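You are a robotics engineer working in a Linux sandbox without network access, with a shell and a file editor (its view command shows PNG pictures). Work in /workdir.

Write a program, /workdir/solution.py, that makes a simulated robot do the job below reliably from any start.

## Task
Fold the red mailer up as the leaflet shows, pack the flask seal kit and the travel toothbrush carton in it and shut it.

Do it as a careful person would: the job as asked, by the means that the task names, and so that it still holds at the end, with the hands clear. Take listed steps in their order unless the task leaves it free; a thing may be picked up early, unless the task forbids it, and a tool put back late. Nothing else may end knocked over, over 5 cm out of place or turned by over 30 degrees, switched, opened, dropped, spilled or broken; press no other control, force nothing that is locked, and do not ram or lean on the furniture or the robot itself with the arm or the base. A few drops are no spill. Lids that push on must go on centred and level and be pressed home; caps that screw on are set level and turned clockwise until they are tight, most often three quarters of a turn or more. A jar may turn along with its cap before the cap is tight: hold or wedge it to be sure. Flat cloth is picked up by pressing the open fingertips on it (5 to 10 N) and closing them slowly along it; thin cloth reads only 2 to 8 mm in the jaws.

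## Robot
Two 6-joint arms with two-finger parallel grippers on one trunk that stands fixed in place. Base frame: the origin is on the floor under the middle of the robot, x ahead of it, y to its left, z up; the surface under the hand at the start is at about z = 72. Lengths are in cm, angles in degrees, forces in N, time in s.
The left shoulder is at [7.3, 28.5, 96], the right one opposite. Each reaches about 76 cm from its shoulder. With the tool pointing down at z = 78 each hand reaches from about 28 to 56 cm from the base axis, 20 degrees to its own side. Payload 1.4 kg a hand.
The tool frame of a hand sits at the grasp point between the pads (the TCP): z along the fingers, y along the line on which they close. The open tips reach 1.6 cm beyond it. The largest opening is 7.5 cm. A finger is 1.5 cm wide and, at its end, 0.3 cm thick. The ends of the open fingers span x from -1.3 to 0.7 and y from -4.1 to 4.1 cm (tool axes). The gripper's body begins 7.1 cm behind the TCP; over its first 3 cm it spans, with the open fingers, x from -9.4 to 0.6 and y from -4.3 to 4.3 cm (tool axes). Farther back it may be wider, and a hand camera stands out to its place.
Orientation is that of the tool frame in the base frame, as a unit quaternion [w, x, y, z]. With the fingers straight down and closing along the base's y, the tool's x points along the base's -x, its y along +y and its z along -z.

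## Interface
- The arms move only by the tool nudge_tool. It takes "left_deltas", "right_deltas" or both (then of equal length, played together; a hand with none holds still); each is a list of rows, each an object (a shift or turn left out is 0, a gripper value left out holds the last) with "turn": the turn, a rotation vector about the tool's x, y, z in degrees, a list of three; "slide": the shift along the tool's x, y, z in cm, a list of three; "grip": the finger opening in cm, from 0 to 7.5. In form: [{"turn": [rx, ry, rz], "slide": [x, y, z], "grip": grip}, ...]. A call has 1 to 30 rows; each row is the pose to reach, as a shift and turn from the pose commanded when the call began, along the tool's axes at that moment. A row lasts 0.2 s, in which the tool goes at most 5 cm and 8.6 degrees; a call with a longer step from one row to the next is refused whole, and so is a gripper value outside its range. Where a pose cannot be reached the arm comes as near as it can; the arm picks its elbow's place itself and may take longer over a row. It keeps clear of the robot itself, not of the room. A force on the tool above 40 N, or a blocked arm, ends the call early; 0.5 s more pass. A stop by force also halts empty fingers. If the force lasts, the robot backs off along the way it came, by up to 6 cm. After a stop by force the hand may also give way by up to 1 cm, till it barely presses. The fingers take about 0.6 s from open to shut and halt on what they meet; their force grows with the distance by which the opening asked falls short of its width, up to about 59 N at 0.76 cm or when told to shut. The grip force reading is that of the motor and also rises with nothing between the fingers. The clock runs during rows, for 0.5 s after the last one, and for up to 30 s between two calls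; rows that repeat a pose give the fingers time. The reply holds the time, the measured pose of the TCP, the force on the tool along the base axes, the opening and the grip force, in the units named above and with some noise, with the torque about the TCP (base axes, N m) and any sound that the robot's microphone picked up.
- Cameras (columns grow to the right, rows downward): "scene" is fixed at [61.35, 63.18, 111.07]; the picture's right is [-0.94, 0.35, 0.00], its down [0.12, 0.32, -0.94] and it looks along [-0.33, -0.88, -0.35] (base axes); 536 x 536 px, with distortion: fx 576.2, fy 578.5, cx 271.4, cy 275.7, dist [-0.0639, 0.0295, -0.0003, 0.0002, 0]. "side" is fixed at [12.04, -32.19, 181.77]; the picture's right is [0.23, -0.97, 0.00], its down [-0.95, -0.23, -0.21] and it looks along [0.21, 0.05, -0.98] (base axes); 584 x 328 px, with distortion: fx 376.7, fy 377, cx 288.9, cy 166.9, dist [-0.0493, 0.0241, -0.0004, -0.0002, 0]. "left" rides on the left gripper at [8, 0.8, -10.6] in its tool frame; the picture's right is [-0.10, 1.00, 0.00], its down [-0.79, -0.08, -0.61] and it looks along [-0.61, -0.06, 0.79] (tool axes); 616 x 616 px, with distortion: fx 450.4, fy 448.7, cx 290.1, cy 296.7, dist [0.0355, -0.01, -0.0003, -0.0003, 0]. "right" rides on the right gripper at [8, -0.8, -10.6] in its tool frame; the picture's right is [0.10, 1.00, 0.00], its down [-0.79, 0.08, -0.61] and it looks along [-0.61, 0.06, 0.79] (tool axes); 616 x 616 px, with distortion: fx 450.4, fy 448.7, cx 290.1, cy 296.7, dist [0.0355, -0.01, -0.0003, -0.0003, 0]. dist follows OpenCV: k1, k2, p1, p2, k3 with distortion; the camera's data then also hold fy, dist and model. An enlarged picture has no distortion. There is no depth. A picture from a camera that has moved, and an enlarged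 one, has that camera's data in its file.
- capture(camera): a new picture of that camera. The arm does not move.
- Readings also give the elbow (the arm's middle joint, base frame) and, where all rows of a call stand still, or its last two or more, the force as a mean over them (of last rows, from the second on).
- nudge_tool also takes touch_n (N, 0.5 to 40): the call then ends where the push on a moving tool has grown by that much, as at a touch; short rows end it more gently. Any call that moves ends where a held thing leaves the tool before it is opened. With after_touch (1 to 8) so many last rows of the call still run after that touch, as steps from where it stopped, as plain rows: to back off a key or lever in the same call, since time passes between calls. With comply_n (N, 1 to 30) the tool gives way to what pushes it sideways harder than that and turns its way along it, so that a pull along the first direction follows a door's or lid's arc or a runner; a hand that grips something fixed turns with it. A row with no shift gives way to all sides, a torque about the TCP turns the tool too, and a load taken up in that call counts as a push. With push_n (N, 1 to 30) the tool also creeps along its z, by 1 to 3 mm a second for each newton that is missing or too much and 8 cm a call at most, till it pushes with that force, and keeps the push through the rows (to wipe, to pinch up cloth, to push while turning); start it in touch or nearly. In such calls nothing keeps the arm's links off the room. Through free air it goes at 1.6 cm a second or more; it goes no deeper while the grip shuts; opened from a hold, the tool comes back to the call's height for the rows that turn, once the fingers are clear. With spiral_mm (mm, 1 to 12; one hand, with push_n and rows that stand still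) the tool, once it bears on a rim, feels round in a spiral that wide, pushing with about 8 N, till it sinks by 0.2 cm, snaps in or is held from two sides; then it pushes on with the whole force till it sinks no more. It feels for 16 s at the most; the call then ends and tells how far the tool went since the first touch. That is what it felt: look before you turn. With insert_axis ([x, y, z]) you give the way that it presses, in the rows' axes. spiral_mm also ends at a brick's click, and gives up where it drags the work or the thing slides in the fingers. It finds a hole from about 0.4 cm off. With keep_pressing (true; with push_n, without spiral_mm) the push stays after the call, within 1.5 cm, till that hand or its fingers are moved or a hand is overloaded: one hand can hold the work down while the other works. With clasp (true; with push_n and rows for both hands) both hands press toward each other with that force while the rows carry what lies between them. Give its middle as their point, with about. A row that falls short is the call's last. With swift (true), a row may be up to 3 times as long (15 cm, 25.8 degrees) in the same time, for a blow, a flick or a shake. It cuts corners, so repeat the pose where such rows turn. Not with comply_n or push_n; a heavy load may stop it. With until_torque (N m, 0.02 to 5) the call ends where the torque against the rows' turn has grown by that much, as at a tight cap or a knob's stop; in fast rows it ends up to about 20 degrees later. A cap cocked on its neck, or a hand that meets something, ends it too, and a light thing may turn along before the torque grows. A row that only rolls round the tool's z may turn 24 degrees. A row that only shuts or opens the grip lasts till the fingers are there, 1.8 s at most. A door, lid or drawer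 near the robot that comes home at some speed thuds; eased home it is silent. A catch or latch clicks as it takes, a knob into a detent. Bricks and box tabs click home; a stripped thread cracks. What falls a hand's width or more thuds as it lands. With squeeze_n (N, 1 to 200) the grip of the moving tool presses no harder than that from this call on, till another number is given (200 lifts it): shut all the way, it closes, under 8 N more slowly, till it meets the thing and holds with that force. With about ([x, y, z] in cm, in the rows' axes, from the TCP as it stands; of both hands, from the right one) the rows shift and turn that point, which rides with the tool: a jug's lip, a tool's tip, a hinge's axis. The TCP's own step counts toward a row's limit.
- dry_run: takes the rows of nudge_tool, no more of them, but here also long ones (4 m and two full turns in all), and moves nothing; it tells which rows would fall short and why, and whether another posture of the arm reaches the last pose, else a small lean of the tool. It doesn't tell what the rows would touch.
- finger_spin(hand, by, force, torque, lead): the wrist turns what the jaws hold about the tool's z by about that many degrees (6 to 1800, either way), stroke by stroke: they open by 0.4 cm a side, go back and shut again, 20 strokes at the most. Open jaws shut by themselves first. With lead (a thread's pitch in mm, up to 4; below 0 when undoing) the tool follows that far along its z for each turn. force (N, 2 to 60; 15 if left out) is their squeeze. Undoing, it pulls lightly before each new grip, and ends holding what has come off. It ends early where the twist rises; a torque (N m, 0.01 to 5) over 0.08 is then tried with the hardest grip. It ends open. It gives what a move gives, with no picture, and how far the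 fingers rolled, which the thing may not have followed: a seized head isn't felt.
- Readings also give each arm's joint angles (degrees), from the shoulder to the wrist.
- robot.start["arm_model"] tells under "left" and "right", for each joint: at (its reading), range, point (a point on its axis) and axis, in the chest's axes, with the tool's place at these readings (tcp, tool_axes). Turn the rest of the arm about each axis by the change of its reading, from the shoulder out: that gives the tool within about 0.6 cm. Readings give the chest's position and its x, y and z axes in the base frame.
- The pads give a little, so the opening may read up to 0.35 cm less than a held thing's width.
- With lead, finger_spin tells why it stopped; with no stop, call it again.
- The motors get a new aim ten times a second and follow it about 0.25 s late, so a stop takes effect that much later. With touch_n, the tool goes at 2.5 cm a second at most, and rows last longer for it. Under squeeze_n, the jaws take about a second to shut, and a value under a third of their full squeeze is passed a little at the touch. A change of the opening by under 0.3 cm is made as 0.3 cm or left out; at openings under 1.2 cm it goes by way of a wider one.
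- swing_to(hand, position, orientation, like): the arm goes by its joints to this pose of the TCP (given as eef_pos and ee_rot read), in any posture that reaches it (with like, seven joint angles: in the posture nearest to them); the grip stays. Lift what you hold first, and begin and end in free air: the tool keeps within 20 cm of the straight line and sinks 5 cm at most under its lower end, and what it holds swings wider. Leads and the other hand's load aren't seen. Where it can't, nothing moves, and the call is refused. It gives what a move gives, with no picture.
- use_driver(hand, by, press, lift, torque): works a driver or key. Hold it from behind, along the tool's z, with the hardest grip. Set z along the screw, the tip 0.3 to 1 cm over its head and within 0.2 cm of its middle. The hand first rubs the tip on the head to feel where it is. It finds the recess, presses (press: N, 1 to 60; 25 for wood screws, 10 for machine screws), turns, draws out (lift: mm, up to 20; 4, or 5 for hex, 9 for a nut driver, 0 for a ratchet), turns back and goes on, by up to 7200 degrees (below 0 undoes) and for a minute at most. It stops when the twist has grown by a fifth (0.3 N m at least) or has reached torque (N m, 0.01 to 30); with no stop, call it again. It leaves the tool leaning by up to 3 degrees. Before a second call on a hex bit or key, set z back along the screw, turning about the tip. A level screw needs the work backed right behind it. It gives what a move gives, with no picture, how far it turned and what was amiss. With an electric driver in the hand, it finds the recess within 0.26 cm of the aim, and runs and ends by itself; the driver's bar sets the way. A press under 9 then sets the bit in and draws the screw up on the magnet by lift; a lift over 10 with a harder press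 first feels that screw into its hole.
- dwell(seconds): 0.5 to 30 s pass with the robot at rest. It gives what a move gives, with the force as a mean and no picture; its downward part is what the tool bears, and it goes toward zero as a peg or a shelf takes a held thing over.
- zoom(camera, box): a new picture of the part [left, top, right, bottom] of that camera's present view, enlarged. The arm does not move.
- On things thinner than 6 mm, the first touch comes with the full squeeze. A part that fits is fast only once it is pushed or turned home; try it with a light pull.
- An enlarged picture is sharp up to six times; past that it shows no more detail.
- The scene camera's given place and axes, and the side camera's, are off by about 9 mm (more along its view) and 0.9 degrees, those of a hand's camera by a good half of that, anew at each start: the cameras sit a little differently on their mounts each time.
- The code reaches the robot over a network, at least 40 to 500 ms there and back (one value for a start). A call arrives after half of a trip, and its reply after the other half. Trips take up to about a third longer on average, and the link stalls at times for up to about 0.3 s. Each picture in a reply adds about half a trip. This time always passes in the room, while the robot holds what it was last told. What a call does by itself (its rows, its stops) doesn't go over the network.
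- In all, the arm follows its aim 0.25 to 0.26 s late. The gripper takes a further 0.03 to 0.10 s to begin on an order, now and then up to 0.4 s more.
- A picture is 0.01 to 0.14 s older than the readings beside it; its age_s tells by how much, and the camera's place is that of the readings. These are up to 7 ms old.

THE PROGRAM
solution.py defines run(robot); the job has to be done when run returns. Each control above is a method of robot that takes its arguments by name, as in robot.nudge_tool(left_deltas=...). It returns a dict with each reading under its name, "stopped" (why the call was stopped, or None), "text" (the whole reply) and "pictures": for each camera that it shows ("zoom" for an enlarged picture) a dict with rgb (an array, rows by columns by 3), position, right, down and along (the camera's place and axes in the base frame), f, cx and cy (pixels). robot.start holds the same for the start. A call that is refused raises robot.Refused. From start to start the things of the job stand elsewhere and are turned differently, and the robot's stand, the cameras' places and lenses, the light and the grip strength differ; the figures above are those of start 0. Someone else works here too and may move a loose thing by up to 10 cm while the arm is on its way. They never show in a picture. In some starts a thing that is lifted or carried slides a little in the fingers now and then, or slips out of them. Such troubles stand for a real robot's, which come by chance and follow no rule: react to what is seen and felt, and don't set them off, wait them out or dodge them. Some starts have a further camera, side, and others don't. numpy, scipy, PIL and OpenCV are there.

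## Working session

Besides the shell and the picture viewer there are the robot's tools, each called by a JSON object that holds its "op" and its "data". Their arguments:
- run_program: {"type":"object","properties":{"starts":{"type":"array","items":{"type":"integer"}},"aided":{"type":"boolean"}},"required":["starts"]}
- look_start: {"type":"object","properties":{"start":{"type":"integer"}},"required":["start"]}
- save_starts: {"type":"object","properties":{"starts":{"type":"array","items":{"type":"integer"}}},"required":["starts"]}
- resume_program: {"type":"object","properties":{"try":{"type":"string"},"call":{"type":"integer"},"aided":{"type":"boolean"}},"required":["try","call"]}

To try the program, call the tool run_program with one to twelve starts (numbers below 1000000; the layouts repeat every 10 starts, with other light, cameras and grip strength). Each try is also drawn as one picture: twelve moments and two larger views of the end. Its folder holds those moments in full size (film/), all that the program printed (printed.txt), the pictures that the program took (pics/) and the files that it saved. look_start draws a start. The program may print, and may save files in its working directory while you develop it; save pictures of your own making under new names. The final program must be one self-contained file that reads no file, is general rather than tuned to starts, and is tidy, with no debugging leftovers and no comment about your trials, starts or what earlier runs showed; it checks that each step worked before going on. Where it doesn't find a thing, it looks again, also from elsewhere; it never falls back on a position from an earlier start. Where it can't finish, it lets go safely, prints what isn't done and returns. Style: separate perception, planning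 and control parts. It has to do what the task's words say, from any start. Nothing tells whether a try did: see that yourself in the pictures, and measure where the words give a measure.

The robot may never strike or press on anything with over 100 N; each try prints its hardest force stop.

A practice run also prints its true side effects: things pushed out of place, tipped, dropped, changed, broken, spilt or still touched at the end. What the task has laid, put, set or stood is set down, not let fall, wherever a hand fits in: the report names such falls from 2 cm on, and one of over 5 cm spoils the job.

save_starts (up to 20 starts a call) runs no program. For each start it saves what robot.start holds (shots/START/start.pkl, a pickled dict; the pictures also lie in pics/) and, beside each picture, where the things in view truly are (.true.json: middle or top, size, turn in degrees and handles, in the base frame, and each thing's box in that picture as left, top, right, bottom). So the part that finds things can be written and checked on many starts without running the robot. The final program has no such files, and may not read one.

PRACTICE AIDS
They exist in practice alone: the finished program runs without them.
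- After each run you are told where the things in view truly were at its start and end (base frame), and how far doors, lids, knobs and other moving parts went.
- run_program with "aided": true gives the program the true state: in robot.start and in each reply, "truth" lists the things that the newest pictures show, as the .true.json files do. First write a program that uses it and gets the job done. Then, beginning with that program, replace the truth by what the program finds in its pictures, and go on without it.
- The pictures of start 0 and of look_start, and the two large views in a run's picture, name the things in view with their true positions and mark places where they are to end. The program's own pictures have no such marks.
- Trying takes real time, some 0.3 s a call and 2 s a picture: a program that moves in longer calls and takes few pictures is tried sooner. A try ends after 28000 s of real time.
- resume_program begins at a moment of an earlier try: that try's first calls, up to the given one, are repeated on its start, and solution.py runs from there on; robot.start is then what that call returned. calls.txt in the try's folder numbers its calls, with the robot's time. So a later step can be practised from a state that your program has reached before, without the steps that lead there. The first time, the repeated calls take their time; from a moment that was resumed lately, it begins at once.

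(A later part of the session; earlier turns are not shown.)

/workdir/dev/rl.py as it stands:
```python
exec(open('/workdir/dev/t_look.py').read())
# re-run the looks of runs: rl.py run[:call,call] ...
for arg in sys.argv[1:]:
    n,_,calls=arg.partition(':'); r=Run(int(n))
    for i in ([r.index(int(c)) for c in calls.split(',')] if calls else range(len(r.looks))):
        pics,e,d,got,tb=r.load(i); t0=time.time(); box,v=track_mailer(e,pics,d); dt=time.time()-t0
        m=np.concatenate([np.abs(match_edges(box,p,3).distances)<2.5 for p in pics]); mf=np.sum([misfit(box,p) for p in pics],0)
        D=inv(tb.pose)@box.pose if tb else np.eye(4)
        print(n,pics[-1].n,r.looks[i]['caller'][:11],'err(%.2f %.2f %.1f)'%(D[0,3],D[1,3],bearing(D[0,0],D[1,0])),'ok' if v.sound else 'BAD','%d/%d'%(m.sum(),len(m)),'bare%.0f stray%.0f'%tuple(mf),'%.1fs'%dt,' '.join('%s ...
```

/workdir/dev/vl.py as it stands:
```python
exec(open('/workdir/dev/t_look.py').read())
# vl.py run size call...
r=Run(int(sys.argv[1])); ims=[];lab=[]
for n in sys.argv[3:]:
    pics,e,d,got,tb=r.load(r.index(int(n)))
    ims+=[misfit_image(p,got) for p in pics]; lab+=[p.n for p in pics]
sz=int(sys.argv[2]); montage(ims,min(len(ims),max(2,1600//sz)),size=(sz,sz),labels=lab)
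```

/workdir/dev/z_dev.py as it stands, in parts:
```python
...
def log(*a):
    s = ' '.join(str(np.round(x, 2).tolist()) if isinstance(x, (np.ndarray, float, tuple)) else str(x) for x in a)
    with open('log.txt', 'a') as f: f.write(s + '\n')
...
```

```bash
cd /workdir; for r in 63 64 65; do echo RUN $r; dev/lg $r; done
```

```text
RUN 63
sightings 22 worst [1.4, 1.6, 1.6]
blank 34.65 -12.83 -63.29 true [34.9, -13.3, 72.1] -64.0
#56 green [46.14, 14.87] err [0.43, -0.34] 0 [7.5, 5.2, 1.8]
#70 purple [29.75, -38.85] err [0.08, -0.26] 1 [12.5, 3.2, 1.8]
#87  box 34.6 -12.8 -63 err(-0.1 -0.0 0)  
== _drag [] 0 call 87 t 211.6
>> 96 _drag left hand out of reach, approached as far as the arm can: row 4 (row 4: the arm would meet the other arm; short by 0.7 cm and 0.0 degrees)
>> 96 _drag right hand out of reach, approached as far as the arm can: row 4 (row 4: the arm would meet the other arm; short by 1.4 cm and 0.0 degrees)
>> 96 _drag the left forearm leant on something, up to 5 N
TROUBLE the move ended early: out of reach logged:2095 _drag:1717 play:2049 play:1008
#102  box 43.0 9.2 -151 err(-0.0 0.0 0)  
== _drag [] 1 call 102 t 254.6
#114  box 43.9 8.7 -178 err(-0.1 0.1 -1)  
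== _loosen [] 0 call 114 t 289.9
#139  box 43.8 8.5 -177 err(-0.0 -0.0 -0) tilt6  front=23/23 back=6/6
== _raise_back [] 0 call 139 t 345.3
#145 _raise_back box 44.0 8.4 -177 err(-0.2 0.1 -0)  back=7/6
>> 150 _raise_back the left forearm leant on something, up to 4 N
>> 151 _raise_back the left forearm leant on something, up to 5 N
>> 152 _raise_back the left forearm leant on something, up to 5 N
#158  box 43.8 8.5 -177 err(-0.0 -0.1 -0)  back=80/80 beR=-2/-1 beL=-2/-1
== _raise_front [] 0 call 158 t 424.9
TROUBLE no free way for the right arm hold_down:1484 go:1055 plan_transit:913 search:911
#162  box 43.8 8.6 -177 err(-0.1 -0.1 -0)  front=22/22 feR=0/0 feL=0/0
== _raise_front [] 1 call 162 t 438.1
TROUBLE no free way for the right arm hold_down:1484 go:1055 plan_transit:913 search:911
#166  box 43.8 8.6 -177 err(-0.0 -0.1 -0)  front=21/22 feR=0/0 feL=0/0
== _raise_front [] 2 call 166 t 451.5
TROUBLE no free way for the right arm hold_down:1484 go:1055 plan_transit:913 search:911
#170  box 43.8 8.6 -177 err(-0.0 -0.1 -0)  front=22/22 feR=0/0 feL=0/0
FAILED raising the front and back walls no free way for the right arm run:2119 raise_walls:1781 until:2098 until:1620
sightings 20 worst [1.3, 1.3, 1.5]
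blank 46.28 5.58 -102.77 true [45.6, 6.1, 72.1] -102.0
#55 green [56.9, 39.7] err [-0.43, 0.16] 1 [7.5, 5.2, 1.8]
#72 purple [53.12, -22.15] err [0.21, -0.04] 3 [12.5, 3.2, 1.8]
#89  box 46.2 5.6 -103 err(-0.0 -0.1 -0)  
== _drag [] 0 call 89 t 208.0
#103  box 44.5 9.0 -175 err(0.0 -0.0 0)  
== _drag [] 1 call 103 t 257.5
#115  box 43.2 8.7 178 err(0.0 -0.0 0)  
== _loosen [] 0 call 115 t 290.1
#142  box 43.2 8.8 178 err(0.1 -0.2 0) tilt9  front=23/24 back=9/10
== _raise_back [] 0 call 142 t 348.0
#148 _raise_back box 43.0 5.0 176 err(-0.0 -0.0 1)  back=9/10
#161  box 42.9 4.9 176 err(0.0 -0.0 1)  back=80/80 beR=-2/-1 beL=-2/-1
== _raise_front [] 0 call 161 t 420.6
#168 _raise_front box 43.0 5.0 176 err(0.0 -0.0 1)  
#182  box 43.0 4.9 176 err(0.1 0.0 1)  front=81/82 feR=-1/-1 feL=-2/-1
== _turn [] 0 call 182 t 492.5
#198  box 41.0 -0.1 -90 err(0.2 -0.0 0)  
== _fold_ear [1, 'back'] 0 call 198 t 534.4
#206 _fold_ear box 41.1 -0.1 -90 err(0.2 0.1 -0)  
#219  box 41.0 -0.0 -90 err(0.1 -0.1 0)  back=60/61 beR=81/81
== _fold_ear [1, 'front'] 0 call 219 t 589.5
#226 _fold_ear box 41.1 0.0 -90 err(0.0 -0.0 0)  
#238  box 41.1 -0.1 -90 err(0.1 -0.1 0)  front=66/66 feR=82/82
== _fold_ear [-1, 'back'] 0 call 238 t 643.6
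#246 _fold_ear box 41.1 -0.2 -90 err(0.2 -0.1 -0)  
#258  box 41.3 -0.0 -90 err(0.1 -0.0 0)  back=60/61 beL=84/84
== _fold_ear [-1, 'front'] 0 call 258 t 696.0
#265 _fold_ear box 41.3 -0.0 -90 err(0.1 -0.0 0)  
#277  box 41.6 -0.2 -92 err(0.1 -0.1 1)  front=68/68 feL=94/94
== _roll_side [-1] 0 call 277 t 750.9
#293 _roll_side box 41.3 -1.3 -93 err(0.1 -0.1 1)  oL=5/5
#320  box 45.8 -1.7 -88 err(-0.5 5.4 0) tilt78 BAD front=84/82 beL=89/84 oL=90/52 tL=92/35 iL=87/70
#324  box 46.5 -2.6 -89 err(0.5 6.1 0) tilt78 BAD front=88/82 back=87/78 beL=89/84 oL=90/52 tL=92/35 iL=87/70
FAILED rolling the side walls over the mailer does not look as it should roll_sides:1899 until:2098 until:1618 mailer:1466
sightings 16 worst [1.2, 1.6, 2.1]
sightings 17 worst [2.0, 2.4, 3.4]
sightings 17 worst [1.7, 1.8, 1.8]
FAILED finding the things the cameras do not agree about the blank run:2119 survey:2061 survey:1413
RUN 64
inside [4.88, -0.06, 12.03] [-2.25, 1.71, 1.17] [83.1, 10.6, 8.7] ([45.7, 6.3, 72.1], -102.0, 0)
back 70 [13.86, -0.09, 11.08] [-3.89, 3.03, -0.46] [60.8, 8.9, 7.4] ([45.7, 6.3, 72.1], -102.0, 0)
free [6.04, -0.14, 11.62] [5.5, -4.11, -0.4] [65.0, 8.9, 7.4] ([45.7, 6.3, 72.1], -102.0, 0)
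back 50 [17.25, -0.05, 9.23] [-3.17, 3.19, -0.85] [42.7, 7.8, 6.6] ([45.7, 6.3, 72.1], -102.0, 0)
free [6.16, -0.0, 11.62] [5.23, -3.82, -0.24] [63.8, 7.8, 6.6] ([45.7, 6.3, 72.1], -102.0, 0)
back 30 [19.64, 0.21, 6.51] [0.66, -1.88, 1.91] [25.2, 7.2, 6.1] ([45.7, 6.3, 72.1], -102.0, 0)
free [6.02, -0.15, 11.45] [4.47, -3.04, -0.61] [47.9, 7.2, 6.1] ([45.7, 6.3, 72.1], -102.0, 0)
back 10 [20.97, 0.15, 2.82] [-1.17, 0.18, 1.84] [5.5, 7.2, 6.1] ([45.7, 6.3, 72.1], -102.0, 0)
free [6.08, -0.16, 11.64] [4.63, -3.08, -0.58] [26.6, 7.2, 6.1] ([45.7, 6.3, 72.1], -102.0, 0)
   item kit [56.2, 40.2, 72.9] -168.0 0 [7.5, 5.2, 1.8]
   item carton [42.0, -41.6, 72.9] -180.0 0 [12.5, 3.2, 1.8]
#7 held box 40.6 0.0 -90 back=81 beL=-9 beR=-9 front=80 feL=-1 feR=-1
    right  at [12.39, 7.88, 3.85] aim [12.38, 7.98, 3.9] F [0.2, -2.3, 1.3] open 0.0
#10 behind box 40.6 0.0 -90 back=81 beL=-9 beR=-9 front=80 feL=-1
    right  at [12.33, 3.37, 4.11] aim [12.41, 3.78, 4.33] F [0.17, -0.43, 1.4] open 0.0
#12 40 box 40.6 0.0 -90 back=86 beL=-9 beR=50 front=80 feL=-1 feR=-1
    right  at [9.67, 2.23, 4.69] aim [10.07, 2.51, 4.65] F [1.64, 2.94, -3.14] open 0.0
#14 90 box 40.6 0.0 -90 back=81 beL=-9 beR=99 front=80 feL=-1 feR=-1
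    right  at [7.08, 5.17, 4.86] aim [7.0, 4.84, 4.73] F [1.89, -0.33, 2.59] open 0.0
#16 146 box 40.6 0.0 -90 back=58 beL=-9 beR=139 front=80 feL=-1 feR=-1
#20 beR box 40.6 -0.1 -90 back=64 beL=-9 beR=82 front=80 feL=-1 feR=-1
#26 held box 40.7 -0.1 -90 back=64 beL=-9 beR=82 front=80 feL=-1 feR=-1
    right  at [12.67, -7.8, 3.83] aim [12.66, -7.86, 3.86] F [1.1, -0.7, 1.3] open 0.0
#30 behind box 40.7 -0.1 -90 back=64 beL=-9 beR=82 front=80 feL=-1 feR=-1
    right  at [12.23, -3.31, 4.51] aim [12.22, -3.56, 4.34] F [0.03, -3.37, 1.35] open 0.0
#32 40 box 40.7 -0.1 -90 back=64 beL=-9 beR=82 front=82 feL=-1 feR=48
    right  at [9.69, -2.54, 4.78] aim [9.93, -2.51, 4.65] F [1.07, -2.46, 2.18] open 0.0
#34 90 box 40.7 -0.1 -90 back=64 beL=-9 beR=82 front=78 feL=-1 feR=98
    right  at [6.96, -5.07, 4.65] aim [7.17, -4.61, 4.83] F [1.05, -0.49, 1.92] open 0.0
#36 146 box 40.7 -0.1 -90 back=64 beL=-9 beR=82 front=60 feL=-1 feR=149
#40 feR box 40.7 -0.1 -90 back=64 beL=-9 beR=82 front=65 feL=-1 feR=89
#47 held box 40.8 -0.2 -90 back=64 beL=-9 beR=82 front=65 feL=-1 feR=89
    left  at [-12.41, 9.21, 2.81] aim [-12.41, 9.31, 2.94] F [0.4, -1.9, 0.8] open 0.0
#51 behind box 40.8 -0.2 -90 back=64 beL=-9 beR=82 front=65 feR=89
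    left  at [-12.19, 3.57, 4.08] aim [-12.41, 3.78, 4.33] F [-0.12, -0.11, 1.43] open 0.0
#53 40 box 40.8 -0.2 -90 back=85 beL=48 beR=82 front=65 feL=-1 feR=89
    left  at [-9.78, 2.37, 4.61] aim [-10.07, 2.51, 4.65] F [-1.67, 2.43, -2.3] open 0.0
#55 90 box 40.8 -0.2 -90 back=83 beL=95 beR=82 front=65 feL=-1 feR=89
    left  at [-7.12, 5.18, 4.87] aim [-7.0, 4.84, 4.73] F [-1.86, -1.14, 2.75] open 0.0
#57 146 box 40.8 -0.2 -90 back=59 beL=136 beR=82 front=65 feL=-1 feR=89
#61 beL box 40.8 -0.2 -90 back=64 beL=81 beR=82 front=65 feL=-1 feR=89
#67 held box 40.8 -0.1 -90 back=64 beL=81 beR=82 front=66 feL=-1 feR=89
    left  at [-12.62, -8.71, 3.1] aim [-12.66, -8.83, 3.02] F [-1.3, 3.6, -2.8] open 0.0
#71 behind box 40.8 -0.1 -90 back=64 beL=81 beR=82 front=66 feL=-1 feR=89
    left  at [-12.27, -3.03, 4.47] aim [-12.22, -3.56, 4.34] F [0.28, -4.04, 2.61] open 0.0
#73 40 box 41.0 -0.2 -90 back=64 beL=81 beR=82 front=66 feL=54 feR=89
    left  at [-9.81, -2.73, 4.7] aim [-10.03, -2.71, 4.65] F [-1.41, -2.64, 2.29] open 0.0
#75 90 box 41.0 -0.2 -90 back=64 beL=81 beR=82 front=66 feL=93 feR=88
    left  at [-7.26, -5.12, 4.63] aim [-7.27, -4.81, 4.83] F [-0.66, -2.18, 2.1] open 0.0
#77 146 box 41.0 -0.2 -90 back=64 beL=81 beR=82 front=66 feL=155 feR=89
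#81 feL box 41.0 -0.2 -90 back=64 beL=81 beR=82 front=66 feL=93 feR=89
#84 ears done box 41.0 -0.1 -90 back=64 beL=81 beR=82 front=66 feL=93 feR=88
   item kit [56.2, 40.2, 72.9] -168.0 0 [7.5, 5.2, 1.8]
   item carton [52.6, -21.5, 72.9] -156.0 0 [12.5, 3.2, 1.8]
carry carton right 21.7 [42.0, -42.0, 72.9]
   held 3.15 [52.62, -21.51, 72.54] [52.6, -21.5, 72.63]
   down 3.15 [41.95, -41.98, 72.63] [42.01, -42.02, 72.54]
   item kit [56.2, 40.2, 72.9] -168.0 0 [7.5, 5.2, 1.8]
   item carton [42.0, -41.6, 72.9] -180.0 0 [12.5, 3.2, 1.8]
drag [(np.float64(-14.85), np.float64(-5.9)), (np.float64(14.85), np.float64(5.9))]
    left down at [-15.71, -7.07, 0.01] aim [-15.91, -6.96, -0.02] F [-0.47, 0.31, 4.4] open 0.0
    right down at [16.07, 6.81, 0.06] aim [15.91, 6.96, 0.01] F [4.94, -7.84, 4.6] open 0.0
    left end at [-14.58, -5.86, 0.05] aim [-14.85, -5.9, 0.01] F [1.49, -4.25, 1.85] open 0.0
    right end at [14.97, 5.44, 0.1] aim [14.85, 5.9, -0.02] F [-2.18, 0.68, -0.12] open 0.0
    left end at [-14.72, -5.81, 0.04] aim [-15.12, -5.94, 0.01] F [-0.82, -0.51, 1.93] open 0.0
    right end at [14.91, 5.62, 0.11] aim [14.73, 6.36, -0.02] F [1.31, 0.14, 1.12] open 0.0
wanted 43.0 9.0 -147.71
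#23 dragged box 42.4 8.9 -146 
drag [(np.float64(0.0), np.float64(-11.05)), (np.float64(8.9), np.float64(21.45))]
    left down at [0.1, -12.65, -0.04] aim [-0.0, -12.55, -0.02] F [-0.08, 0.06, 4.0] open 0.0
    right down at [10.33, 22.41, 0.03] aim [10.1, 22.35, -0.02] F [3.51, -1.41, 3.0] open 0.0
    left end at [-0.15, -10.7, -0.01] aim [0.0, -11.05, -0.02] F [6.57, -1.91, 2.12] open 0.0
    right end at [8.78, 21.09, 0.08] aim [8.9, 21.45, -0.02] F [-3.85, -0.29, -0.92] open 0.0
    left end at [-0.16, -10.84, 0.02] aim [0.15, -11.4, -0.02] F [-4.98, 1.54, -0.97] open 0.0
    right end at [8.8, 21.12, 0.1] aim [9.02, 21.81, -0.02] F [-2.56, -1.98, -0.69] open 0.0
wanted 43.0 9.0 178.0
#30 dragged box 44.0 9.0 -177 
drag [(np.float64(0.0), np.float64(-11.05)), (np.float64(8.9), np.float64(21.45))]
    left down at [0.2, -12.57, -0.01] aim [-0.0, -12.55, -0.02] F [2.1, -0.11, 4.5] open 0.0
    right down at [10.22, 22.58, 0.02] aim [10.1, 22.35, -0.02] F [5.8, 1.8, 4.6] open 0.0
    left end at [-0.02, -10.66, -0.01] aim [0.0, -11.05, -0.02] F [3.41, -0.73, 1.64] open 0.0
    right end at [9.3, 21.66, 0.07] aim [8.9, 21.45, -0.02] F [-3.0, -0.31, 0.01] open 0.0
    left end at [-0.03, -10.76, -0.01] aim [0.02, -11.44, -0.02] F [-1.57, 1.18, 0.93] open 0.0
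    right end at [9.24, 21.56, 0.05] aim [8.5, 21.24, -0.02] F [4.05, 4.09, 3.85] open 0.0
wanted 43.0 9.0 178.0
#37 dragged box 43.3 8.7 180 
    right pushed at [-0.07, 26.77, 0.14] aim [0.0, 27.2, -0.0] F [-1.28, 6.69, 1.17] open 4.56
    right top at [-0.09, 26.17, 3.52] aim [0.0, 25.09, 4.52] F [-2.5, 5.9, -1.5] open 4.58
#46 pry box 43.3 9.0 180 back=4 flap=2 lid=5
#49 pried box 43.3 9.0 180 flap=1
    right  at [0.37, 24.49, 0.79] aim [-0.0, 24.53, 1.13] F [-1.7, 0.5, -0.4] open 0.0
#58 under box 43.4 9.0 180 
    right  at [0.19, 19.02, 8.44] aim [0.1, 19.0, 8.5] F [-1.2, 0.8, -0.6] open 0.0
#61 up box 43.4 9.0 180 
    right  at [-0.09, 7.24, 5.21] aim [0.1, 7.3, 5.2] F [2.3, 0.9, 1.0] open 0.0
#64 up box 43.4 9.0 180 
    right 110 at [0.03, 3.8, 5.05] aim [0.1, 3.91, 5.0] F [2.4, 0.9, -0.1] open 0.0
#67 sweep 110 box 43.4 9.0 180 
    right 130 at [0.14, 2.25, 4.27] aim [0.1, 2.32, 4.28] F [2.8, 2.9, 1.4] open 0.0
#70 sweep 130 box 43.4 9.0 180 
    right 148 at [-0.01, 1.2, 3.19] aim [0.1, 1.17, 3.2] F [3.5, 3.3, 1.4] open 0.0
#73 sweep 148 box 43.4 9.0 180 
#78 free box 43.4 9.0 180 
#81 back done box 43.4 9.0 180 
    left pushed at [-2.27, -11.02, 0.04] aim [-2.5, -11.45, 0.01] F [-1.67, -6.14, 2.67] open 2.54
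    left top at [-2.39, -6.84, 3.56] aim [-2.5, -9.6, 4.46] F [0.3, -0.3, -0.1] open 2.5
#94 pry box 43.5 8.4 177 
#97 pried box 43.5 8.4 177 
    left  at [0.05, -9.31, 0.8] aim [-0.07, -9.37, 0.92] F [-1.56, -0.78, -2.0] open 0.0
#104 under box 43.5 8.4 177 
    left 70 at [0.15, -7.22, 4.09] aim [-0.0, -7.16, 4.19] F [-2.84, -1.15, -0.8] open 0.0
#107 sweep 70 box 43.5 8.4 177 
    left 110 at [0.14, -4.01, 4.38] aim [-0.0, -4.08, 4.53] F [-1.97, -0.7, -1.5] open 0.0
#110 sweep 110 box 43.5 8.4 177 
    left 130 at [0.12, -2.67, 3.79] aim [-0.0, -2.64, 3.9] F [1.51, -0.22, 0.8] open 0.0
#113 sweep 130 box 43.5 8.4 177 
    left 148 at [0.08, -1.58, 2.95] aim [-0.0, -1.6, 2.94] F [-6.36, -0.93, -2.3] open 0.0
#116 sweep 148 box 43.5 8.4 177 
#121 free box 43.5 8.4 177 
#124 front done box 43.5 8.4 177 
   item kit [56.2, 40.2, 72.9] -168.0 0 [7.5, 5.2, 1.8]
   item carton [42.0, -41.6, 72.9] -180.0 0 [12.5, 3.2, 1.8]
#2 free box 40.0 -0.6 -94 back=86 beL=90 beR=82 front=82 feL=89 innerL=106 outerL=90 topL=73 wingL=1 wingR=2
    left  at [-9.49, -0.56, 6.94] aim [-9.38, -0.4, 6.83] F [-0.03, -0.8, 5.72] open 0.0
#10 F3 box 40.3 -0.4 -96 back=86 beL=89 beR=82 front=82 feL=90 feR=88 innerL=103 outerL=90 topL=76 wingL=1
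    left  at [-9.28, -1.18, 6.86] aim [-9.13, -1.01, 6.83] F [0.96, -0.08, 9.92] open 0.0
#12 F8 box 40.3 -0.4 -96 back=86 beL=89 beR=82 front=82 feL=90 feR=88 innerL=99 outerL=90 topL=80 wingL=1
>> 13 heard: click
sound 13 text 9, -30.7, 122.2]
left joints allow a turn about the tool's z of: [150.0, -90.0]
chest position: [-0.02, -0.01, 96.0]
chest axes: [[1.0, 0.0, 0.0002], [0.0, 1.0, 0.0], [-0.0002, 0.0, 1.0]]
heard: click
sound 13 heard click
    left  at [-9.3, -1.23, 6.81] aim [-9.13, -1.01, 6.83] F [0.5, -0.47, 15.74] open 0.0
#14 F14 box 40.3 -0.4 -96 back=87 beL=89 beR=82 front=82 feL=90 feR=88 innerL=96 outerL=90 topL=83 wingL=1
    left  at [-9.29, -1.27, 6.75] aim [-9.13, -1.01, 6.83] F [0.59, 0.5, 21.12] open 0.0
#16 F20 box 40.3 -0.4 -96 back=87 beL=89 beR=82 front=83 feL=89 feR=88 innerL=91 lid=-1 outerL=90 topL=88 wingL=1
    left  at [-9.45, -1.63, 6.36] aim [-9.13, -1.01, 6.83] F [-0.13, -0.79, 27.03] open 0.0
#18 F27 box 40.3 -0.4 -96 back=87 beL=89 beR=82 front=84 feL=90 feR=88 innerL=89 lid=-2 outerL=90 topL=91 wingL=1
    left  at [-9.54, -1.7, 6.15] aim [-9.13, -1.01, 6.83] F [1.29, 0.92, 32.25] open 0.0
#20 F33 box 40.3 -0.4 -96 back=87 beL=90 beR=82 front=84 feL=90 feR=88 innerL=87 lid=-2 outerL=90 topL=92 wingL=1
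#23 off box 40.3 -0.4 -96 back=88 beL=89 front=88 feL=89 feR=88 innerL=85 lid=-2 outerL=90 topL=94 wingL=1 wingR=2
   item kit [56.2, 40.2, 72.9] -168.0 0 [7.5, 5.2, 1.8]
   item carton [42.0, -41.6, 72.9] -180.0 0 [12.5, 3.2, 1.8]
    left gripped at [-3.44, -5.26, 3.78] aim [-3.5, -5.41, 3.82] F [-1.35, -1.06, 0.86] open 0.26
    left  at [-3.59, -5.27, 3.77] aim [-3.5, -5.41, 3.82] F [-1.32, -1.08, 13.25] open 0.26
< truncated lines 222-3463 >
...0.4 -93 back=86 beL=89 beR=82 front=82 feL=89 innerL=72 outerL=88 topL=80 wingL=1 wingR=3
    left  at [-8.79, -2.84, 1.88] aim [-8.68, -2.39, 2.4] F [-0.25, -0.17, -0.92] open 1.99
   tilt 1 [40.1, -0.6, 72.2]
#37 sq6 box 40.1 -0.6 -94 back=87 beL=89 beR=82 front=82 feL=90 innerL=89 outerL=89 topL=79 wingL=1 wingR=3
    left  at [-9.35, -2.88, 1.0] aim [-8.86, -2.16, 2.0] F [-0.59, -0.49, 2.12] open 0.91
#39 down box 40.2 -0.7 -92 back=87 beL=90 beR=82 front=82 feL=90 innerL=111 outerL=90 topL=70 wingL=1 wingR=7
    left  at [-9.5, -2.75, 0.9] aim [-9.03, -1.95, 1.4] F [-2.24, -2.74, 11.89] open 0.92
#41 down box 40.2 -0.7 -92 back=87 beL=90 beR=82 front=82 feL=90 innerL=107 outerL=90 topL=74 wingL=1 wingR=7
    left  at [-9.63, -2.76, 0.43] aim [-9.03, -1.95, 0.9] F [-1.58, -1.02, 17.07] open 0.94
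#43 down box 40.2 -0.7 -92 back=87 beL=90 beR=82 front=82 feL=90 innerL=106 outerL=90 topL=74 wingL=1 wingR=7
#45 eased box 40.2 -0.6 -92 back=87 beL=90 beR=82 front=82 feL=90 innerL=106 outerL=90 topL=74 wingL=1 wingR=7
    left  at [-9.47, -2.72, 0.74] aim [-8.93, -1.95, 1.2] F [0.27, 1.13, -0.5] open 0.88
   tilt 1 [40.2, -0.6, 72.3]
#47 sq25 box 40.2 -0.6 -92 back=87 beL=90 beR=82 front=82 feL=90 innerL=106 outerL=90 topL=74 wingL=1 wingR=7
    left  at [-9.41, -2.54, 0.81] aim [-8.93, -1.95, 1.2] F [-0.53, -0.78, -0.52] open 1.5
#49 1.5 box 40.0 -0.6 -94 back=86 beL=90 beR=82 front=82 feL=89 innerL=106 outerL=90 topL=73 wingL=1 wingR=2
    left  at [-9.26, -2.56, 0.84] aim [-8.87, -2.06, 1.2] F [1.02, 1.52, -1.57] open 2.99
#52 open box 40.0 -0.6 -94 back=86 beL=90 beR=82 front=82 feL=89 innerL=106 outerL=90 topL=73 wingL=1 wingR=2
#55 side done box 40.0 -0.6 -94 beL=90 beR=82 front=82 feL=89 feR=88 innerL=106 outerL=90 topL=73 wingL=1 wingR=2
start [26.11, -0.09, 3.76] [0.85, -3.4, 1.8] [10.3, 10.9, 9.0] ([45.6, 6.2, 72.1], -102.0, 0)
65 [12.82, 0.1, 6.28] [4.9, -1.86, 6.43] [63.7, 13.2, 9.2] ([45.6, 6.2, 72.1], -102.0, 0)
free [19.11, 0.02, 5.8] [0.23, -0.95, 1.64] [29.1, 11.0, 9.1] ([45.6, 6.2, 72.1], -102.0, 0)
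80 [10.68, -0.04, 6.9] [2.8, -1.44, 4.16] [83.0, 12.6, 9.2] ([45.6, 6.2, 72.1], -102.0, 0)
free [17.41, 0.14, 7.55] [-1.95, 3.32, -2.41] [40.1, 11.0, 9.0] ([45.6, 6.2, 72.1], -102.0, 0)
95 [9.37, 0.11, 6.33] [2.44, -2.41, 2.64] [95.1, 11.2, 9.0] ([45.6, 6.2, 72.1], -102.0, 0)
free [15.89, 0.21, 7.22] [-1.69, 3.09, -2.34] [47.2, 10.9, 8.9] ([45.6, 6.2, 72.1], -102.0, 0)
110 [8.0, 0.05, 6.08] [2.42, -1.94, 3.19] [108.1, 11.0, 8.9] ([45.7, 6.2, 72.1], -102.0, 0)
free [12.43, 0.09, 5.07] [-1.36, 2.91, -2.57] [65.6, 11.0, 8.9] ([45.7, 6.2, 72.1], -102.0, 0)
125 [7.09, -0.06, 4.83] [2.98, -1.77, 2.35] [121.3, 11.0, 8.9] ([45.7, 6.2, 72.1], -102.0, 0)
free [10.87, -0.01, 5.21] [-0.98, 1.56, -1.69] [81.9, 11.0, 8.9] ([45.7, 6.2, 72.1], -102.0, 0)
140 [5.92, -0.07, 4.05] [3.23, -2.6, 2.19] [135.9, 11.0, 8.9] ([45.7, 6.2, 72.1], -102.0, 0)
free [9.45, 0.0, 5.36] [-1.8, 2.1, -1.62] [97.6, 11.0, 8.9] ([45.7, 6.2, 72.1], -102.0, 0)
sightings 19 misses [0.4, 1.1, 0.6, 0.9, 0.8, 0.6, 0.7, 0.4, 0.9, 1.4, 0.6, 0.7, 0.5, 0.3, 0.9, 0.5, 0.6, 0.9, 1.0]
blank 46.24 5.59 -102.74 true [45.6, 6.1, 72.1] -102.0
cal left [0.12, -1.18, 0.49, -5.55, -1.01, 0.65, 0.25, -0.2, 1.2, -0.03, 0.56, 0.22, 0.0, 0.11, 0.01, 0.51, 0.34, 0.0, 0.17, -0.72, -0.07, -1.42, 0.04, 0.06]
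cal right [-0.49, -0.06, -0.06, 2.16, -0.64, -2.28, -0.26, 0.13, 0.38, -0.24, 0.08, 0.02, -0.0, 0.03, 0.11, 0.39, 0.16, -0.0, -0.11, -0.66, -0.31, 1.42, -0.04, -0.27]
#55 green [56.9, 39.73] err [-0.37, 0.18] 1 [7.5, 5.2, 1.8]
#72 purple [53.1, -22.14] err [0.23, -0.04] 3 [12.5, 3.2, 1.8]
#89 _run_code box 46.2 5.6 -103 err(-0.01 -0.02 -0.1) mis0.0 
== _drag [] 0 call 89 t 206.4
#103 _run_code box 44.9 8.9 -175 err(0.03 -0.04 0.6) mis0.0 
== _drag [] 1 call 103 t 255.6
#115 _run_code box 43.4 8.7 178 err(-0.05 -0.05 0.6) mis0.0 
== _loosen [] 0 call 115 t 288.4
#140 _run_code box 43.4 8.7 178 err(-0.03 -0.10 0.5) tilt9 mis0.0 front=24/24 back=9/9
== _raise_back [] 0 call 140 t 343.9
#146 _raise_back box 43.4 9.2 177 err(0.03 -0.45 -0.7) mis0.0 
>> 151 _raise_back the left forearm leant on something, up to 9 N
>> 152 _raise_back the left forearm leant on something, up to 8 N
>> 153 _raise_back the left forearm leant on something, up to 9 N
#159 _run_code box 43.4 8.8 178 err(-0.04 -0.09 0.5) mis0.0 back=80/80 beR=-4/-1 beL=-2/-1
== _raise_front [] 0 call 159 t 411.7
#167 _raise_front box 44.0 8.0 178 err(-0.64 0.68 0.7) mis8.4 
#181 _run_code box 43.3 8.7 178 err(0.14 0.07 0.7) mis0.0 front=72/81 feR=-2/-1 feL=-1/-1
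== _turn [] 0 call 181 t 485.8
#197 _run_code box 41.6 1.9 -105 err(-0.02 0.00 0.3) mis0.5 
== _turn [] 1 call 197 t 524.8
#211 _run_code box 40.8 0.0 -90 err(0.03 -0.05 1.0) mis1.6 
== _fold_ear [1, 'back'] 0 call 211 t 556.6
#220 _fold_ear box 40.8 -0.3 -90 err(0.31 -0.02 0.4) mis22.4 
#233 _run_code box 40.9 -0.1 -90 err(0.06 -0.02 0.8) mis11.6 back=60/61 beR=79/81
#237 _run_code box 40.9 -0.1 -90 err(0.06 -0.04 0.9) mis25.9 beR=79/81
FAILED folding the ears in the mailer does not look as it should fold_ears:1764 until:2053 until:1562 mailer:1414
    left down at [-16.08, -7.01, -0.02] aim [-16.05, -7.1, -0.02] F [0.41, -1.86, 1.8] open 0.0
    right down at [16.03, 6.91, 0.14] aim [16.05, 7.1, 0.01] F [-0.34, 0.13, 2.0] open 0.0
    left end at [-14.81, -4.36, 0.56] aim [-14.85, -5.9, 0.01] F [0.76, -1.65, 1.52] open 0.0
    right end at [13.88, 5.18, 0.13] aim [14.85, 5.9, -0.02] F [-1.36, 2.06, 0.77] open 0.0
    left end at [-14.58, -5.19, 0.4] aim [-14.89, -7.44, 0.01] F [0.66, 1.03, 0.63] open 0.0
    right end at [14.12, 5.41, 0.13] aim [15.82, 6.62, -0.02] F [-5.31, -0.25, 0.61] open 0.0
wanted 46.0 10.0 -135.0
#9 dragged box 46.0 11.2 -133 feL=1
    left down at [-15.97, -6.89, 0.04] aim [-16.05, -7.1, -0.0] F [-0.81, 1.02, 2.4] open 0.0
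    right down at [16.18, 7.0, 0.07] aim [16.05, 7.1, -0.02] F [4.06, -1.13, 2.8] open 0.0
    left end at [-14.56, -5.52, 0.01] aim [-14.85, -5.9, -0.02] F [-0.38, 4.84, -0.1] open 0.0
    right end at [14.13, 6.7, 0.35] aim [14.85, 5.9, 0.03] F [3.68, -5.76, 1.49] open 0.0
    left end at [-14.57, -5.67, 0.02] aim [-15.14, -6.28, -0.02] F [-0.28, 4.34, 0.43] open 0.0
    right end at [14.23, 6.64, 0.26] aim [15.57, 5.1, 0.03] F [-2.7, 6.87, -0.85] open 0.0
wanted 43.0 5.0 -88.0
#16 dragged box 43.4 5.3 -87 
    left pushed at [-13.78, 7.94, 0.05] aim [-14.25, 8.0, 0.02] F [-5.77, -2.58, 1.75] open 3.54
    left 12 at [-13.84, 7.94, 0.51] aim [-14.15, 8.0, 1.01] F [-3.25, -2.73, -0.1] open 3.52
#28 pry 12 box 43.4 5.3 -87 beL=6
    left 25 at [-12.36, 8.07, 2.18] aim [-13.8, 8.0, 2.04] F [-1.1, 3.86, -1.2] open 3.5
#30 pry 25 box 43.4 5.3 -87 
    left 38 at [-11.45, 7.82, 3.0] aim [-13.24, 8.0, 2.97] F [-1.46, -1.03, -0.2] open 3.5
#32 pry 38 box 43.4 5.3 -87 
#35 pried box 43.4 5.3 -87 
    left  at [-12.69, 8.93, 0.35] aim [-11.0, 8.0, 0.21] F [-5.84, 1.31, 0.8] open 0.0
#47 under box 43.3 4.5 -92 
    left  at [-10.07, 7.81, 0.44] aim [-9.67, 7.33, 0.21] F [-2.75, 4.31, -1.8] open 0.0
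#50 under box 43.2 4.0 -95 
    left 60 at [-10.72, 6.31, 2.52] aim [-10.48, 6.41, 2.87] F [-0.49, 0.96, -1.8] open 0.0
#53 sweep 60 box 43.2 4.0 -95 
    left 100 at [-10.37, 3.78, 4.36] aim [-10.13, 3.92, 4.89] F [0.07, 1.51, -0.8] open 0.0
#56 sweep 100 box 43.2 4.0 -95 
    left 130 at [-10.0, 1.24, 4.0] aim [-9.78, 1.39, 4.41] F [-0.78, 2.04, -0.5] open 0.0
#59 sweep 130 box 43.2 4.0 -95 
    left 150 at [-9.9, 0.09, 3.01] aim [-9.6, 0.1, 3.24] F [-1.27, 0.69, -0.1] open 0.0
#62 sweep 150 box 43.2 4.0 -95 
#67 free box 43.2 4.0 -95 
#71 back done box 43.2 4.0 -95 
probe 34 (0, -45, 0) -0.0 ['left hand would fall short: row 1 (row 1: the arm would meet the other arm; short by 12.4 cm and 52.0 degrees; no clear posture reaches the last pose from here)']
probe 34 (25, -40, 15) -1.6 ['left hand would fall short: row 1 (row 1: the arm would meet the other arm; short by 13.1 cm and 59.0 degrees; no clear posture reaches the last pose from here)']
probe 32 (0, -45, 0) -1.7 ['left hand would fall short: row 1 (row 1: the arm would meet the other arm; short by 12.9 cm and 53.0 degrees; no clear posture reaches the last pose from here)']
probe 32 (25, -40, 15) -3.3 ['left hand would fall short: row 1 (row 1: the arm would meet the other arm; short by 13.9 cm and 62.0 degrees; no clear posture reaches the last pose from here)']
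probe 30 (0, -45, 0) -3.1 ['left hand would fall short: row 1 (row 1: the arm would meet the other arm; short by 14.2 cm and 58.0 degrees; no clear posture reaches the last pose from here)']
probe 30 (25, -40, 15) -3.6 ['left hand would fall short: row 1 (row 1: the arm would meet the other arm; short by 14.7 cm and 65.0 degrees; no clear posture reaches the last pose from here)']
probe 28 (0, -45, 0) -3.1 ['left hand would fall short: row 1 (row 1: the arm would meet the other arm; short by 15.3 cm and 61.0 degrees; no clear posture reaches the last pose from here)']
probe 28 (25, -40, 15) -3.6 ['left hand would fall short: row 1 (row 1: the arm would meet the other arm; short by 15.8 cm and 69.0 degrees; no clear posture reaches the last pose from here)']
probe 26 (0, -45, 0) -3.2 ['left hand would fall short: row 1 (row 1: the arm would meet the other arm; short by 18.0 cm and 71.0 degrees; no clear posture reaches the last pose from here)']
probe 26 (25, -40, 15) -3.4 ['left hand would fall short: row 1 (row 1: the arm would meet the other arm; short by 17.4 cm and 75.0 degrees; no clear posture reaches the last pose from here)']
probe 24 (0, -45, 0) -3.2 ['left hand would fall short: row 1 (row 1: the arm would meet the other arm; short by 18.9 cm and 72.0 degrees; no clear posture reaches the last pose from here)']
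probe 24 (25, -40, 15) -3.2 ['left hand would fall short: row 1 (row 1: the arm would meet the other arm; short by 18.2 cm and 76.0 degrees; no clear posture reaches the last pose from here)']
   item kit [56.2, 40.2, 72.9] -168.0 0 [7.5, 5.2, 1.8]
   item carton [42.0, -41.6, 72.9] -180.0 0 [12.5, 3.2, 1.8]
    right gripped at [3.36, -6.57, 3.48] aim [3.5, -6.65, 3.51] F [1.36, -1.33, 1.07] open 0.26
    right  at [3.41, -5.63, 3.57] aim [3.5, -5.41, 3.82] F [2.31, -3.45, 11.24] open 0.26
#8 held box 41.1 -0.1 -90 back=65 beL=81 beR=82 front=86 feL=93 feR=88
    left  at [-11.43, 5.91, 11.68] aim [-11.5, 6.1, 11.87] F [-1.01, 4.72, -2.27] open 0.0
   tilt 1 [41.1, -0.1, 72.2]
#11 pushed box 41.1 -0.1 -90 back=93 beL=81 beR=82 front=87 feL=93 feR=88 wingL=4
#13 righted box 41.1 -0.1 -90 back=85 beL=81 beR=82 front=86 feL=93 feR=88 wingL=1
   tilt 7 [40.8, -0.6, 73.1]
#19 lifted box 40.8 -0.6 -90 back=83 beR=82 front=76 feL=93 feR=88 outerR=2
    left  at [-21.37, -1.67, 0.48] aim [-21.04, -1.95, 0.63] F [-2.5, 2.2, -0.9] open 0.0
    right  at [3.84, -5.64, 3.56] aim [3.0, -5.21, 3.82] F [1.87, -2.18, 12.87] open 0.26
#22 under box 40.9 -1.2 -91 back=83 beL=81 beR=82 front=86 feL=93 feR=88 innerL=2 outerL=5 topL=3
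    left  at [-16.98, -2.44, 7.94] aim [-17.13, -2.4, 7.8] F [-2.31, 3.37, -1.85] open 0.0
#25 a50 box 41.0 -1.3 -91 back=83 beL=81 beR=82 front=86 feL=93 feR=88 innerL=7 outerL=42 topL=10 wingL=1
    left  at [-9.75, -2.45, 11.0] aim [-10.3, -2.5, 10.69] F [-1.57, -0.93, -0.63] open 0.0
#28 a90 box 41.0 -1.3 -91 back=81 beL=88 beR=82 front=86 feL=93 feR=88 innerL=6 outerL=86 topL=8 wingL=1
    left  at [-6.96, -2.38, 10.33] aim [-8.0, -2.49, 9.89] F [-3.16, -3.8, 1.44] open 0.79
#31 a130 box 41.0 -1.3 -91 back=81 beL=91 beR=82 front=86 feL=93 feR=88 innerL=14 outerL=90 topL=30 wingL=1
    left  at [-9.2, -2.22, 8.38] aim [-9.56, -2.5, 7.43] F [-7.11, -2.81, 7.84] open 7.41
#34 a175 box 41.0 -1.4 -91 back=81 beL=90 beR=82 front=86 feL=93 feR=88 innerL=11 outerL=90 topL=59 wingL=1
    left  at [-10.08, -2.25, 4.87] aim [-9.85, -2.5, 5.0] F [-2.3, -1.41, 4.36] open 7.45
#37 w5 box 41.0 -1.5 -91 back=81 beL=89 beR=82 front=86 feL=93 feR=88 innerL=43 outerL=88 topL=84 wingL=1
    left  at [-9.56, -2.24, 2.77] aim [-9.95, -2.51, 3.0] F [0.55, 0.78, 3.31] open 5.95
#40 w3 box 41.0 -1.5 -91 back=81 beL=89 beR=82 front=86 feL=91 feR=88 innerL=64 outerL=88 topL=83 wingL=1
    left  at [-9.17, -2.23, 2.65] aim [-9.95, -2.51, 3.0] F [1.69, 0.79, 1.46] open 2.47
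#43 2.5 box 41.0 -1.4 -91 back=81 beL=89 beR=82 front=86 feL=90 feR=88 innerL=79 outerL=89 topL=83 wingL=1
    left  at [-9.52, -2.24, 2.67] aim [-9.85, -2.5, 3.0] F [1.53, 1.64, -1.19] open 0.88
#46 pinched box 41.0 -1.4 -91 back=81 beL=90 beR=82 front=86 feL=90 feR=88 innerL=110 outerL=90 topL=70 wingL=1
    left  at [-9.73, -2.49, 2.64] aim [-9.85, -2.5, 3.0] F [-0.14, 0.15, 0.3] open 2.98
#49 open box 41.0 -1.4 -91 back=81 beL=90 beR=82 front=86 feL=90 feR=88 innerL=109 outerL=90 topL=70 wingL=1
#55 side done box 41.1 -0.8 -90 back=81 beL=90 beR=82 front=86 feL=90 feR=88 innerL=109 outerL=90 topL=70 wingL=1
>> left hand out of reach, approached as far as the arm can: row 1 (row 1: the arm would meet the other arm; short by 1.7 cm and 0.0 degrees)
F 3 speed 8 z (0.25, 0.1, -1) grip 7.5 hand [-4.64, 0.35, 0.06] -0.73 blank [-1.8, 0.1] 0.0 force [-1.3, -3.6, 3.9]
F 6 speed 8 z (0.25, 0.1, -1) grip 7.5 hand [-2.41, -1.89, 0.08] 0.29 blank [-1.6, -1.5] 0.0 force [3.0, 1.6, 7.1]
F 10 speed 8 z (0.25, 0.1, -1) grip 7.5 hand [1.11, -0.39, -0.07] 0.39 blank [0.8, -0.2] 0.0 force [-7.6, -0.8, 13.2]
F 3 speed 8 z (0.25, 0.1, -1) grip 7.5 hand [0.26, -4.89, 0.11] 0.27 blank [0.0, -2.0] 1.0 force [1.7, 2.0, 1.7]
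F 3 speed 8 z (0.25, 0.1, -1) grip 7.5 hand [3.28, 3.38, -0.03] 0.34 blank [1.8, 1.9] -2.0 force [-4.0, -4.1, 3.1]
F 3 speed 2 z (0.25, 0.1, -1) grip 7.5 hand [0.46, -4.82, 0.1] 0.3 blank [0.1, -3.4] 1.0 force [1.8, 2.2, 1.9]
F 3 speed 20 z (0.25, 0.1, -1) grip 7.5 hand [0.16, 5.43, 0.03] -0.16 blank [0.0, 2.1] -1.0 force [-2.7, -5.6, 4.1]
F 3 speed 8 z (0.2, 0.5, -1) grip 7.5 hand [0.4, -4.7, 0.03] 1.02 blank [0.1, -2.1] 1.0 force [2.4, 3.0, 2.0]
F 3 speed 8 z (0.2, 0.5, -1) grip 7.5 hand [0.09, 5.2, 0.01] -0.74 blank [0.1, 2.3] -1.0 force [-0.9, -2.9, 4.4]
F 3 speed 8 z (0.5, 0, -1) grip 7.5 hand [-3.75, 0.27, 0.08] -0.44 blank [-2.1, -0.1] -2.0 force [4.9, 4.4, 3.1]
F 4 speed 8 z (0.25, 0.1, -1) grip 7.5 hand [1.11, -0.0, 0.02] -39.77 blank [-0.5, 0.1] -1.0 force [-2.0, -3.4, 3.1]
F 8 speed 8 z (0.25, 0.1, -1) grip 7.5 hand [-0.35, -0.34, -0.01] 38.91 blank [0.1, 0.0] 1.0 force [-0.5, -0.6, 6.9]
at 150 [5.43, -0.19, 4.01] [6.38, -4.97, 4.18] [140.5, 10.7, 8.7] ([45.7, 6.3, 72.1], -102.0, 0)
held [5.44, -0.18, 4.03] [4.51, -2.93, 3.63] [140.4, 10.7, 8.7] ([45.7, 6.3, 72.1], -102.0, 0)
free [22.13, -0.08, 5.09] [-0.94, 3.26, -2.67] [83.1, 10.7, 8.7] ([45.7, 6.3, 72.1], -102.0, 0)
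at 150 [5.47, -0.17, 4.06] [5.66, -4.92, 3.46] [139.9, 10.7, 8.7] ([45.7, 6.3, 72.1], -102.0, 0)
held [5.43, -0.16, 4.05] [3.82, -2.22, 3.23] [140.0, 10.7, 8.7] ([45.7, 6.3, 72.1], -102.0, 0)
free [21.95, -0.1, 4.98] [-0.72, 2.33, -1.4] [83.1, 10.6, 8.7] ([45.7, 6.3, 72.1], -102.0, 0)ls: cannot access '/workdir/runs/064_*': No such file or directory
ls: cannot access '/workdir/runs/065_*': No such file or directory
```

```bash
cd /workdir; cat > dev/lg <<'EOF'
#!/bin/bash
# dev/lg run [start] : the logs of a run
for d in /workdir/runs/$(printf %03d $1)_start${2:-*}; do [ -f $d/log.txt ] && { echo "--- $(basename $d)"; sed 's/front_ear/fe/g; s/back_ear/be/g' $d/log.txt | cut -c1-220; }; done
EOF
sed -i "s#^def rundir(n): .*#def rundir(n): return glob.glob('/workdir/runs/%03d_start%s*'%(int(str(n).partition('.')[0]),str(n).partition('.')[2]))[0] if '.' not in str(n) else '/workdir/runs/%03d_start%s'%(int(n.split('.')[0]),n.split('.')[1])#" dev/t_look.py
sed -i 's/Run(int(sys.argv\[1\]))/Run(sys.argv[1])/' dev/vl.py; sed -i 's/r=Run(int(n))/r=Run(n)/' dev/rl.py; ls runs/063_start4/film; sed -n 278,320p runs/063_start4/calls.txt | awk '{printf "%s:%s:%s ",$1,$2,substr($4,1,3)}'
```

```text
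00_0s.png
01_24s.png
02_63s.png
03_90s.png
04_136s.png
05_174s.png
06_246s.png
07_313s.png
08_474s.png
09_599s.png
10_785s.png
11_870s.png
278:758.4:nud 279:765.1:nud 280:766.3:nud 281:769.5:nud 282:771.8:nud 283:777.8:nud 284:780.8:nud 285:782.4:nud 286:785.0:nud 287:785.9:nud 288:786.9:nud 289:789.3:nud 290:791.0:nud 291:793.2:nud 292:793.2:cap 293:793.4:cap 294:800.1:nud 295:802.4:nud 296:805.0:nud 297:806.8:nud 298:808.1:nud 299:809.3:nud 300:816.2:nud 301:820.8:nud 302:823.1:nud 303:824.5:nud 304:827.0:nud 305:829.4:nud 306:831.0:nud 307:832.5:nud 308:836.1:nud 309:838.6:nud 310:839.5:nud 311:840.5:nud 312:842.3:nud 313:844.0:nud 314:846.6:nud 315:848.2:nud 316:855.1:nud 317:856.0:nud 318:856.1:cap 319:859.1:nud 320:859.1:cap 
```

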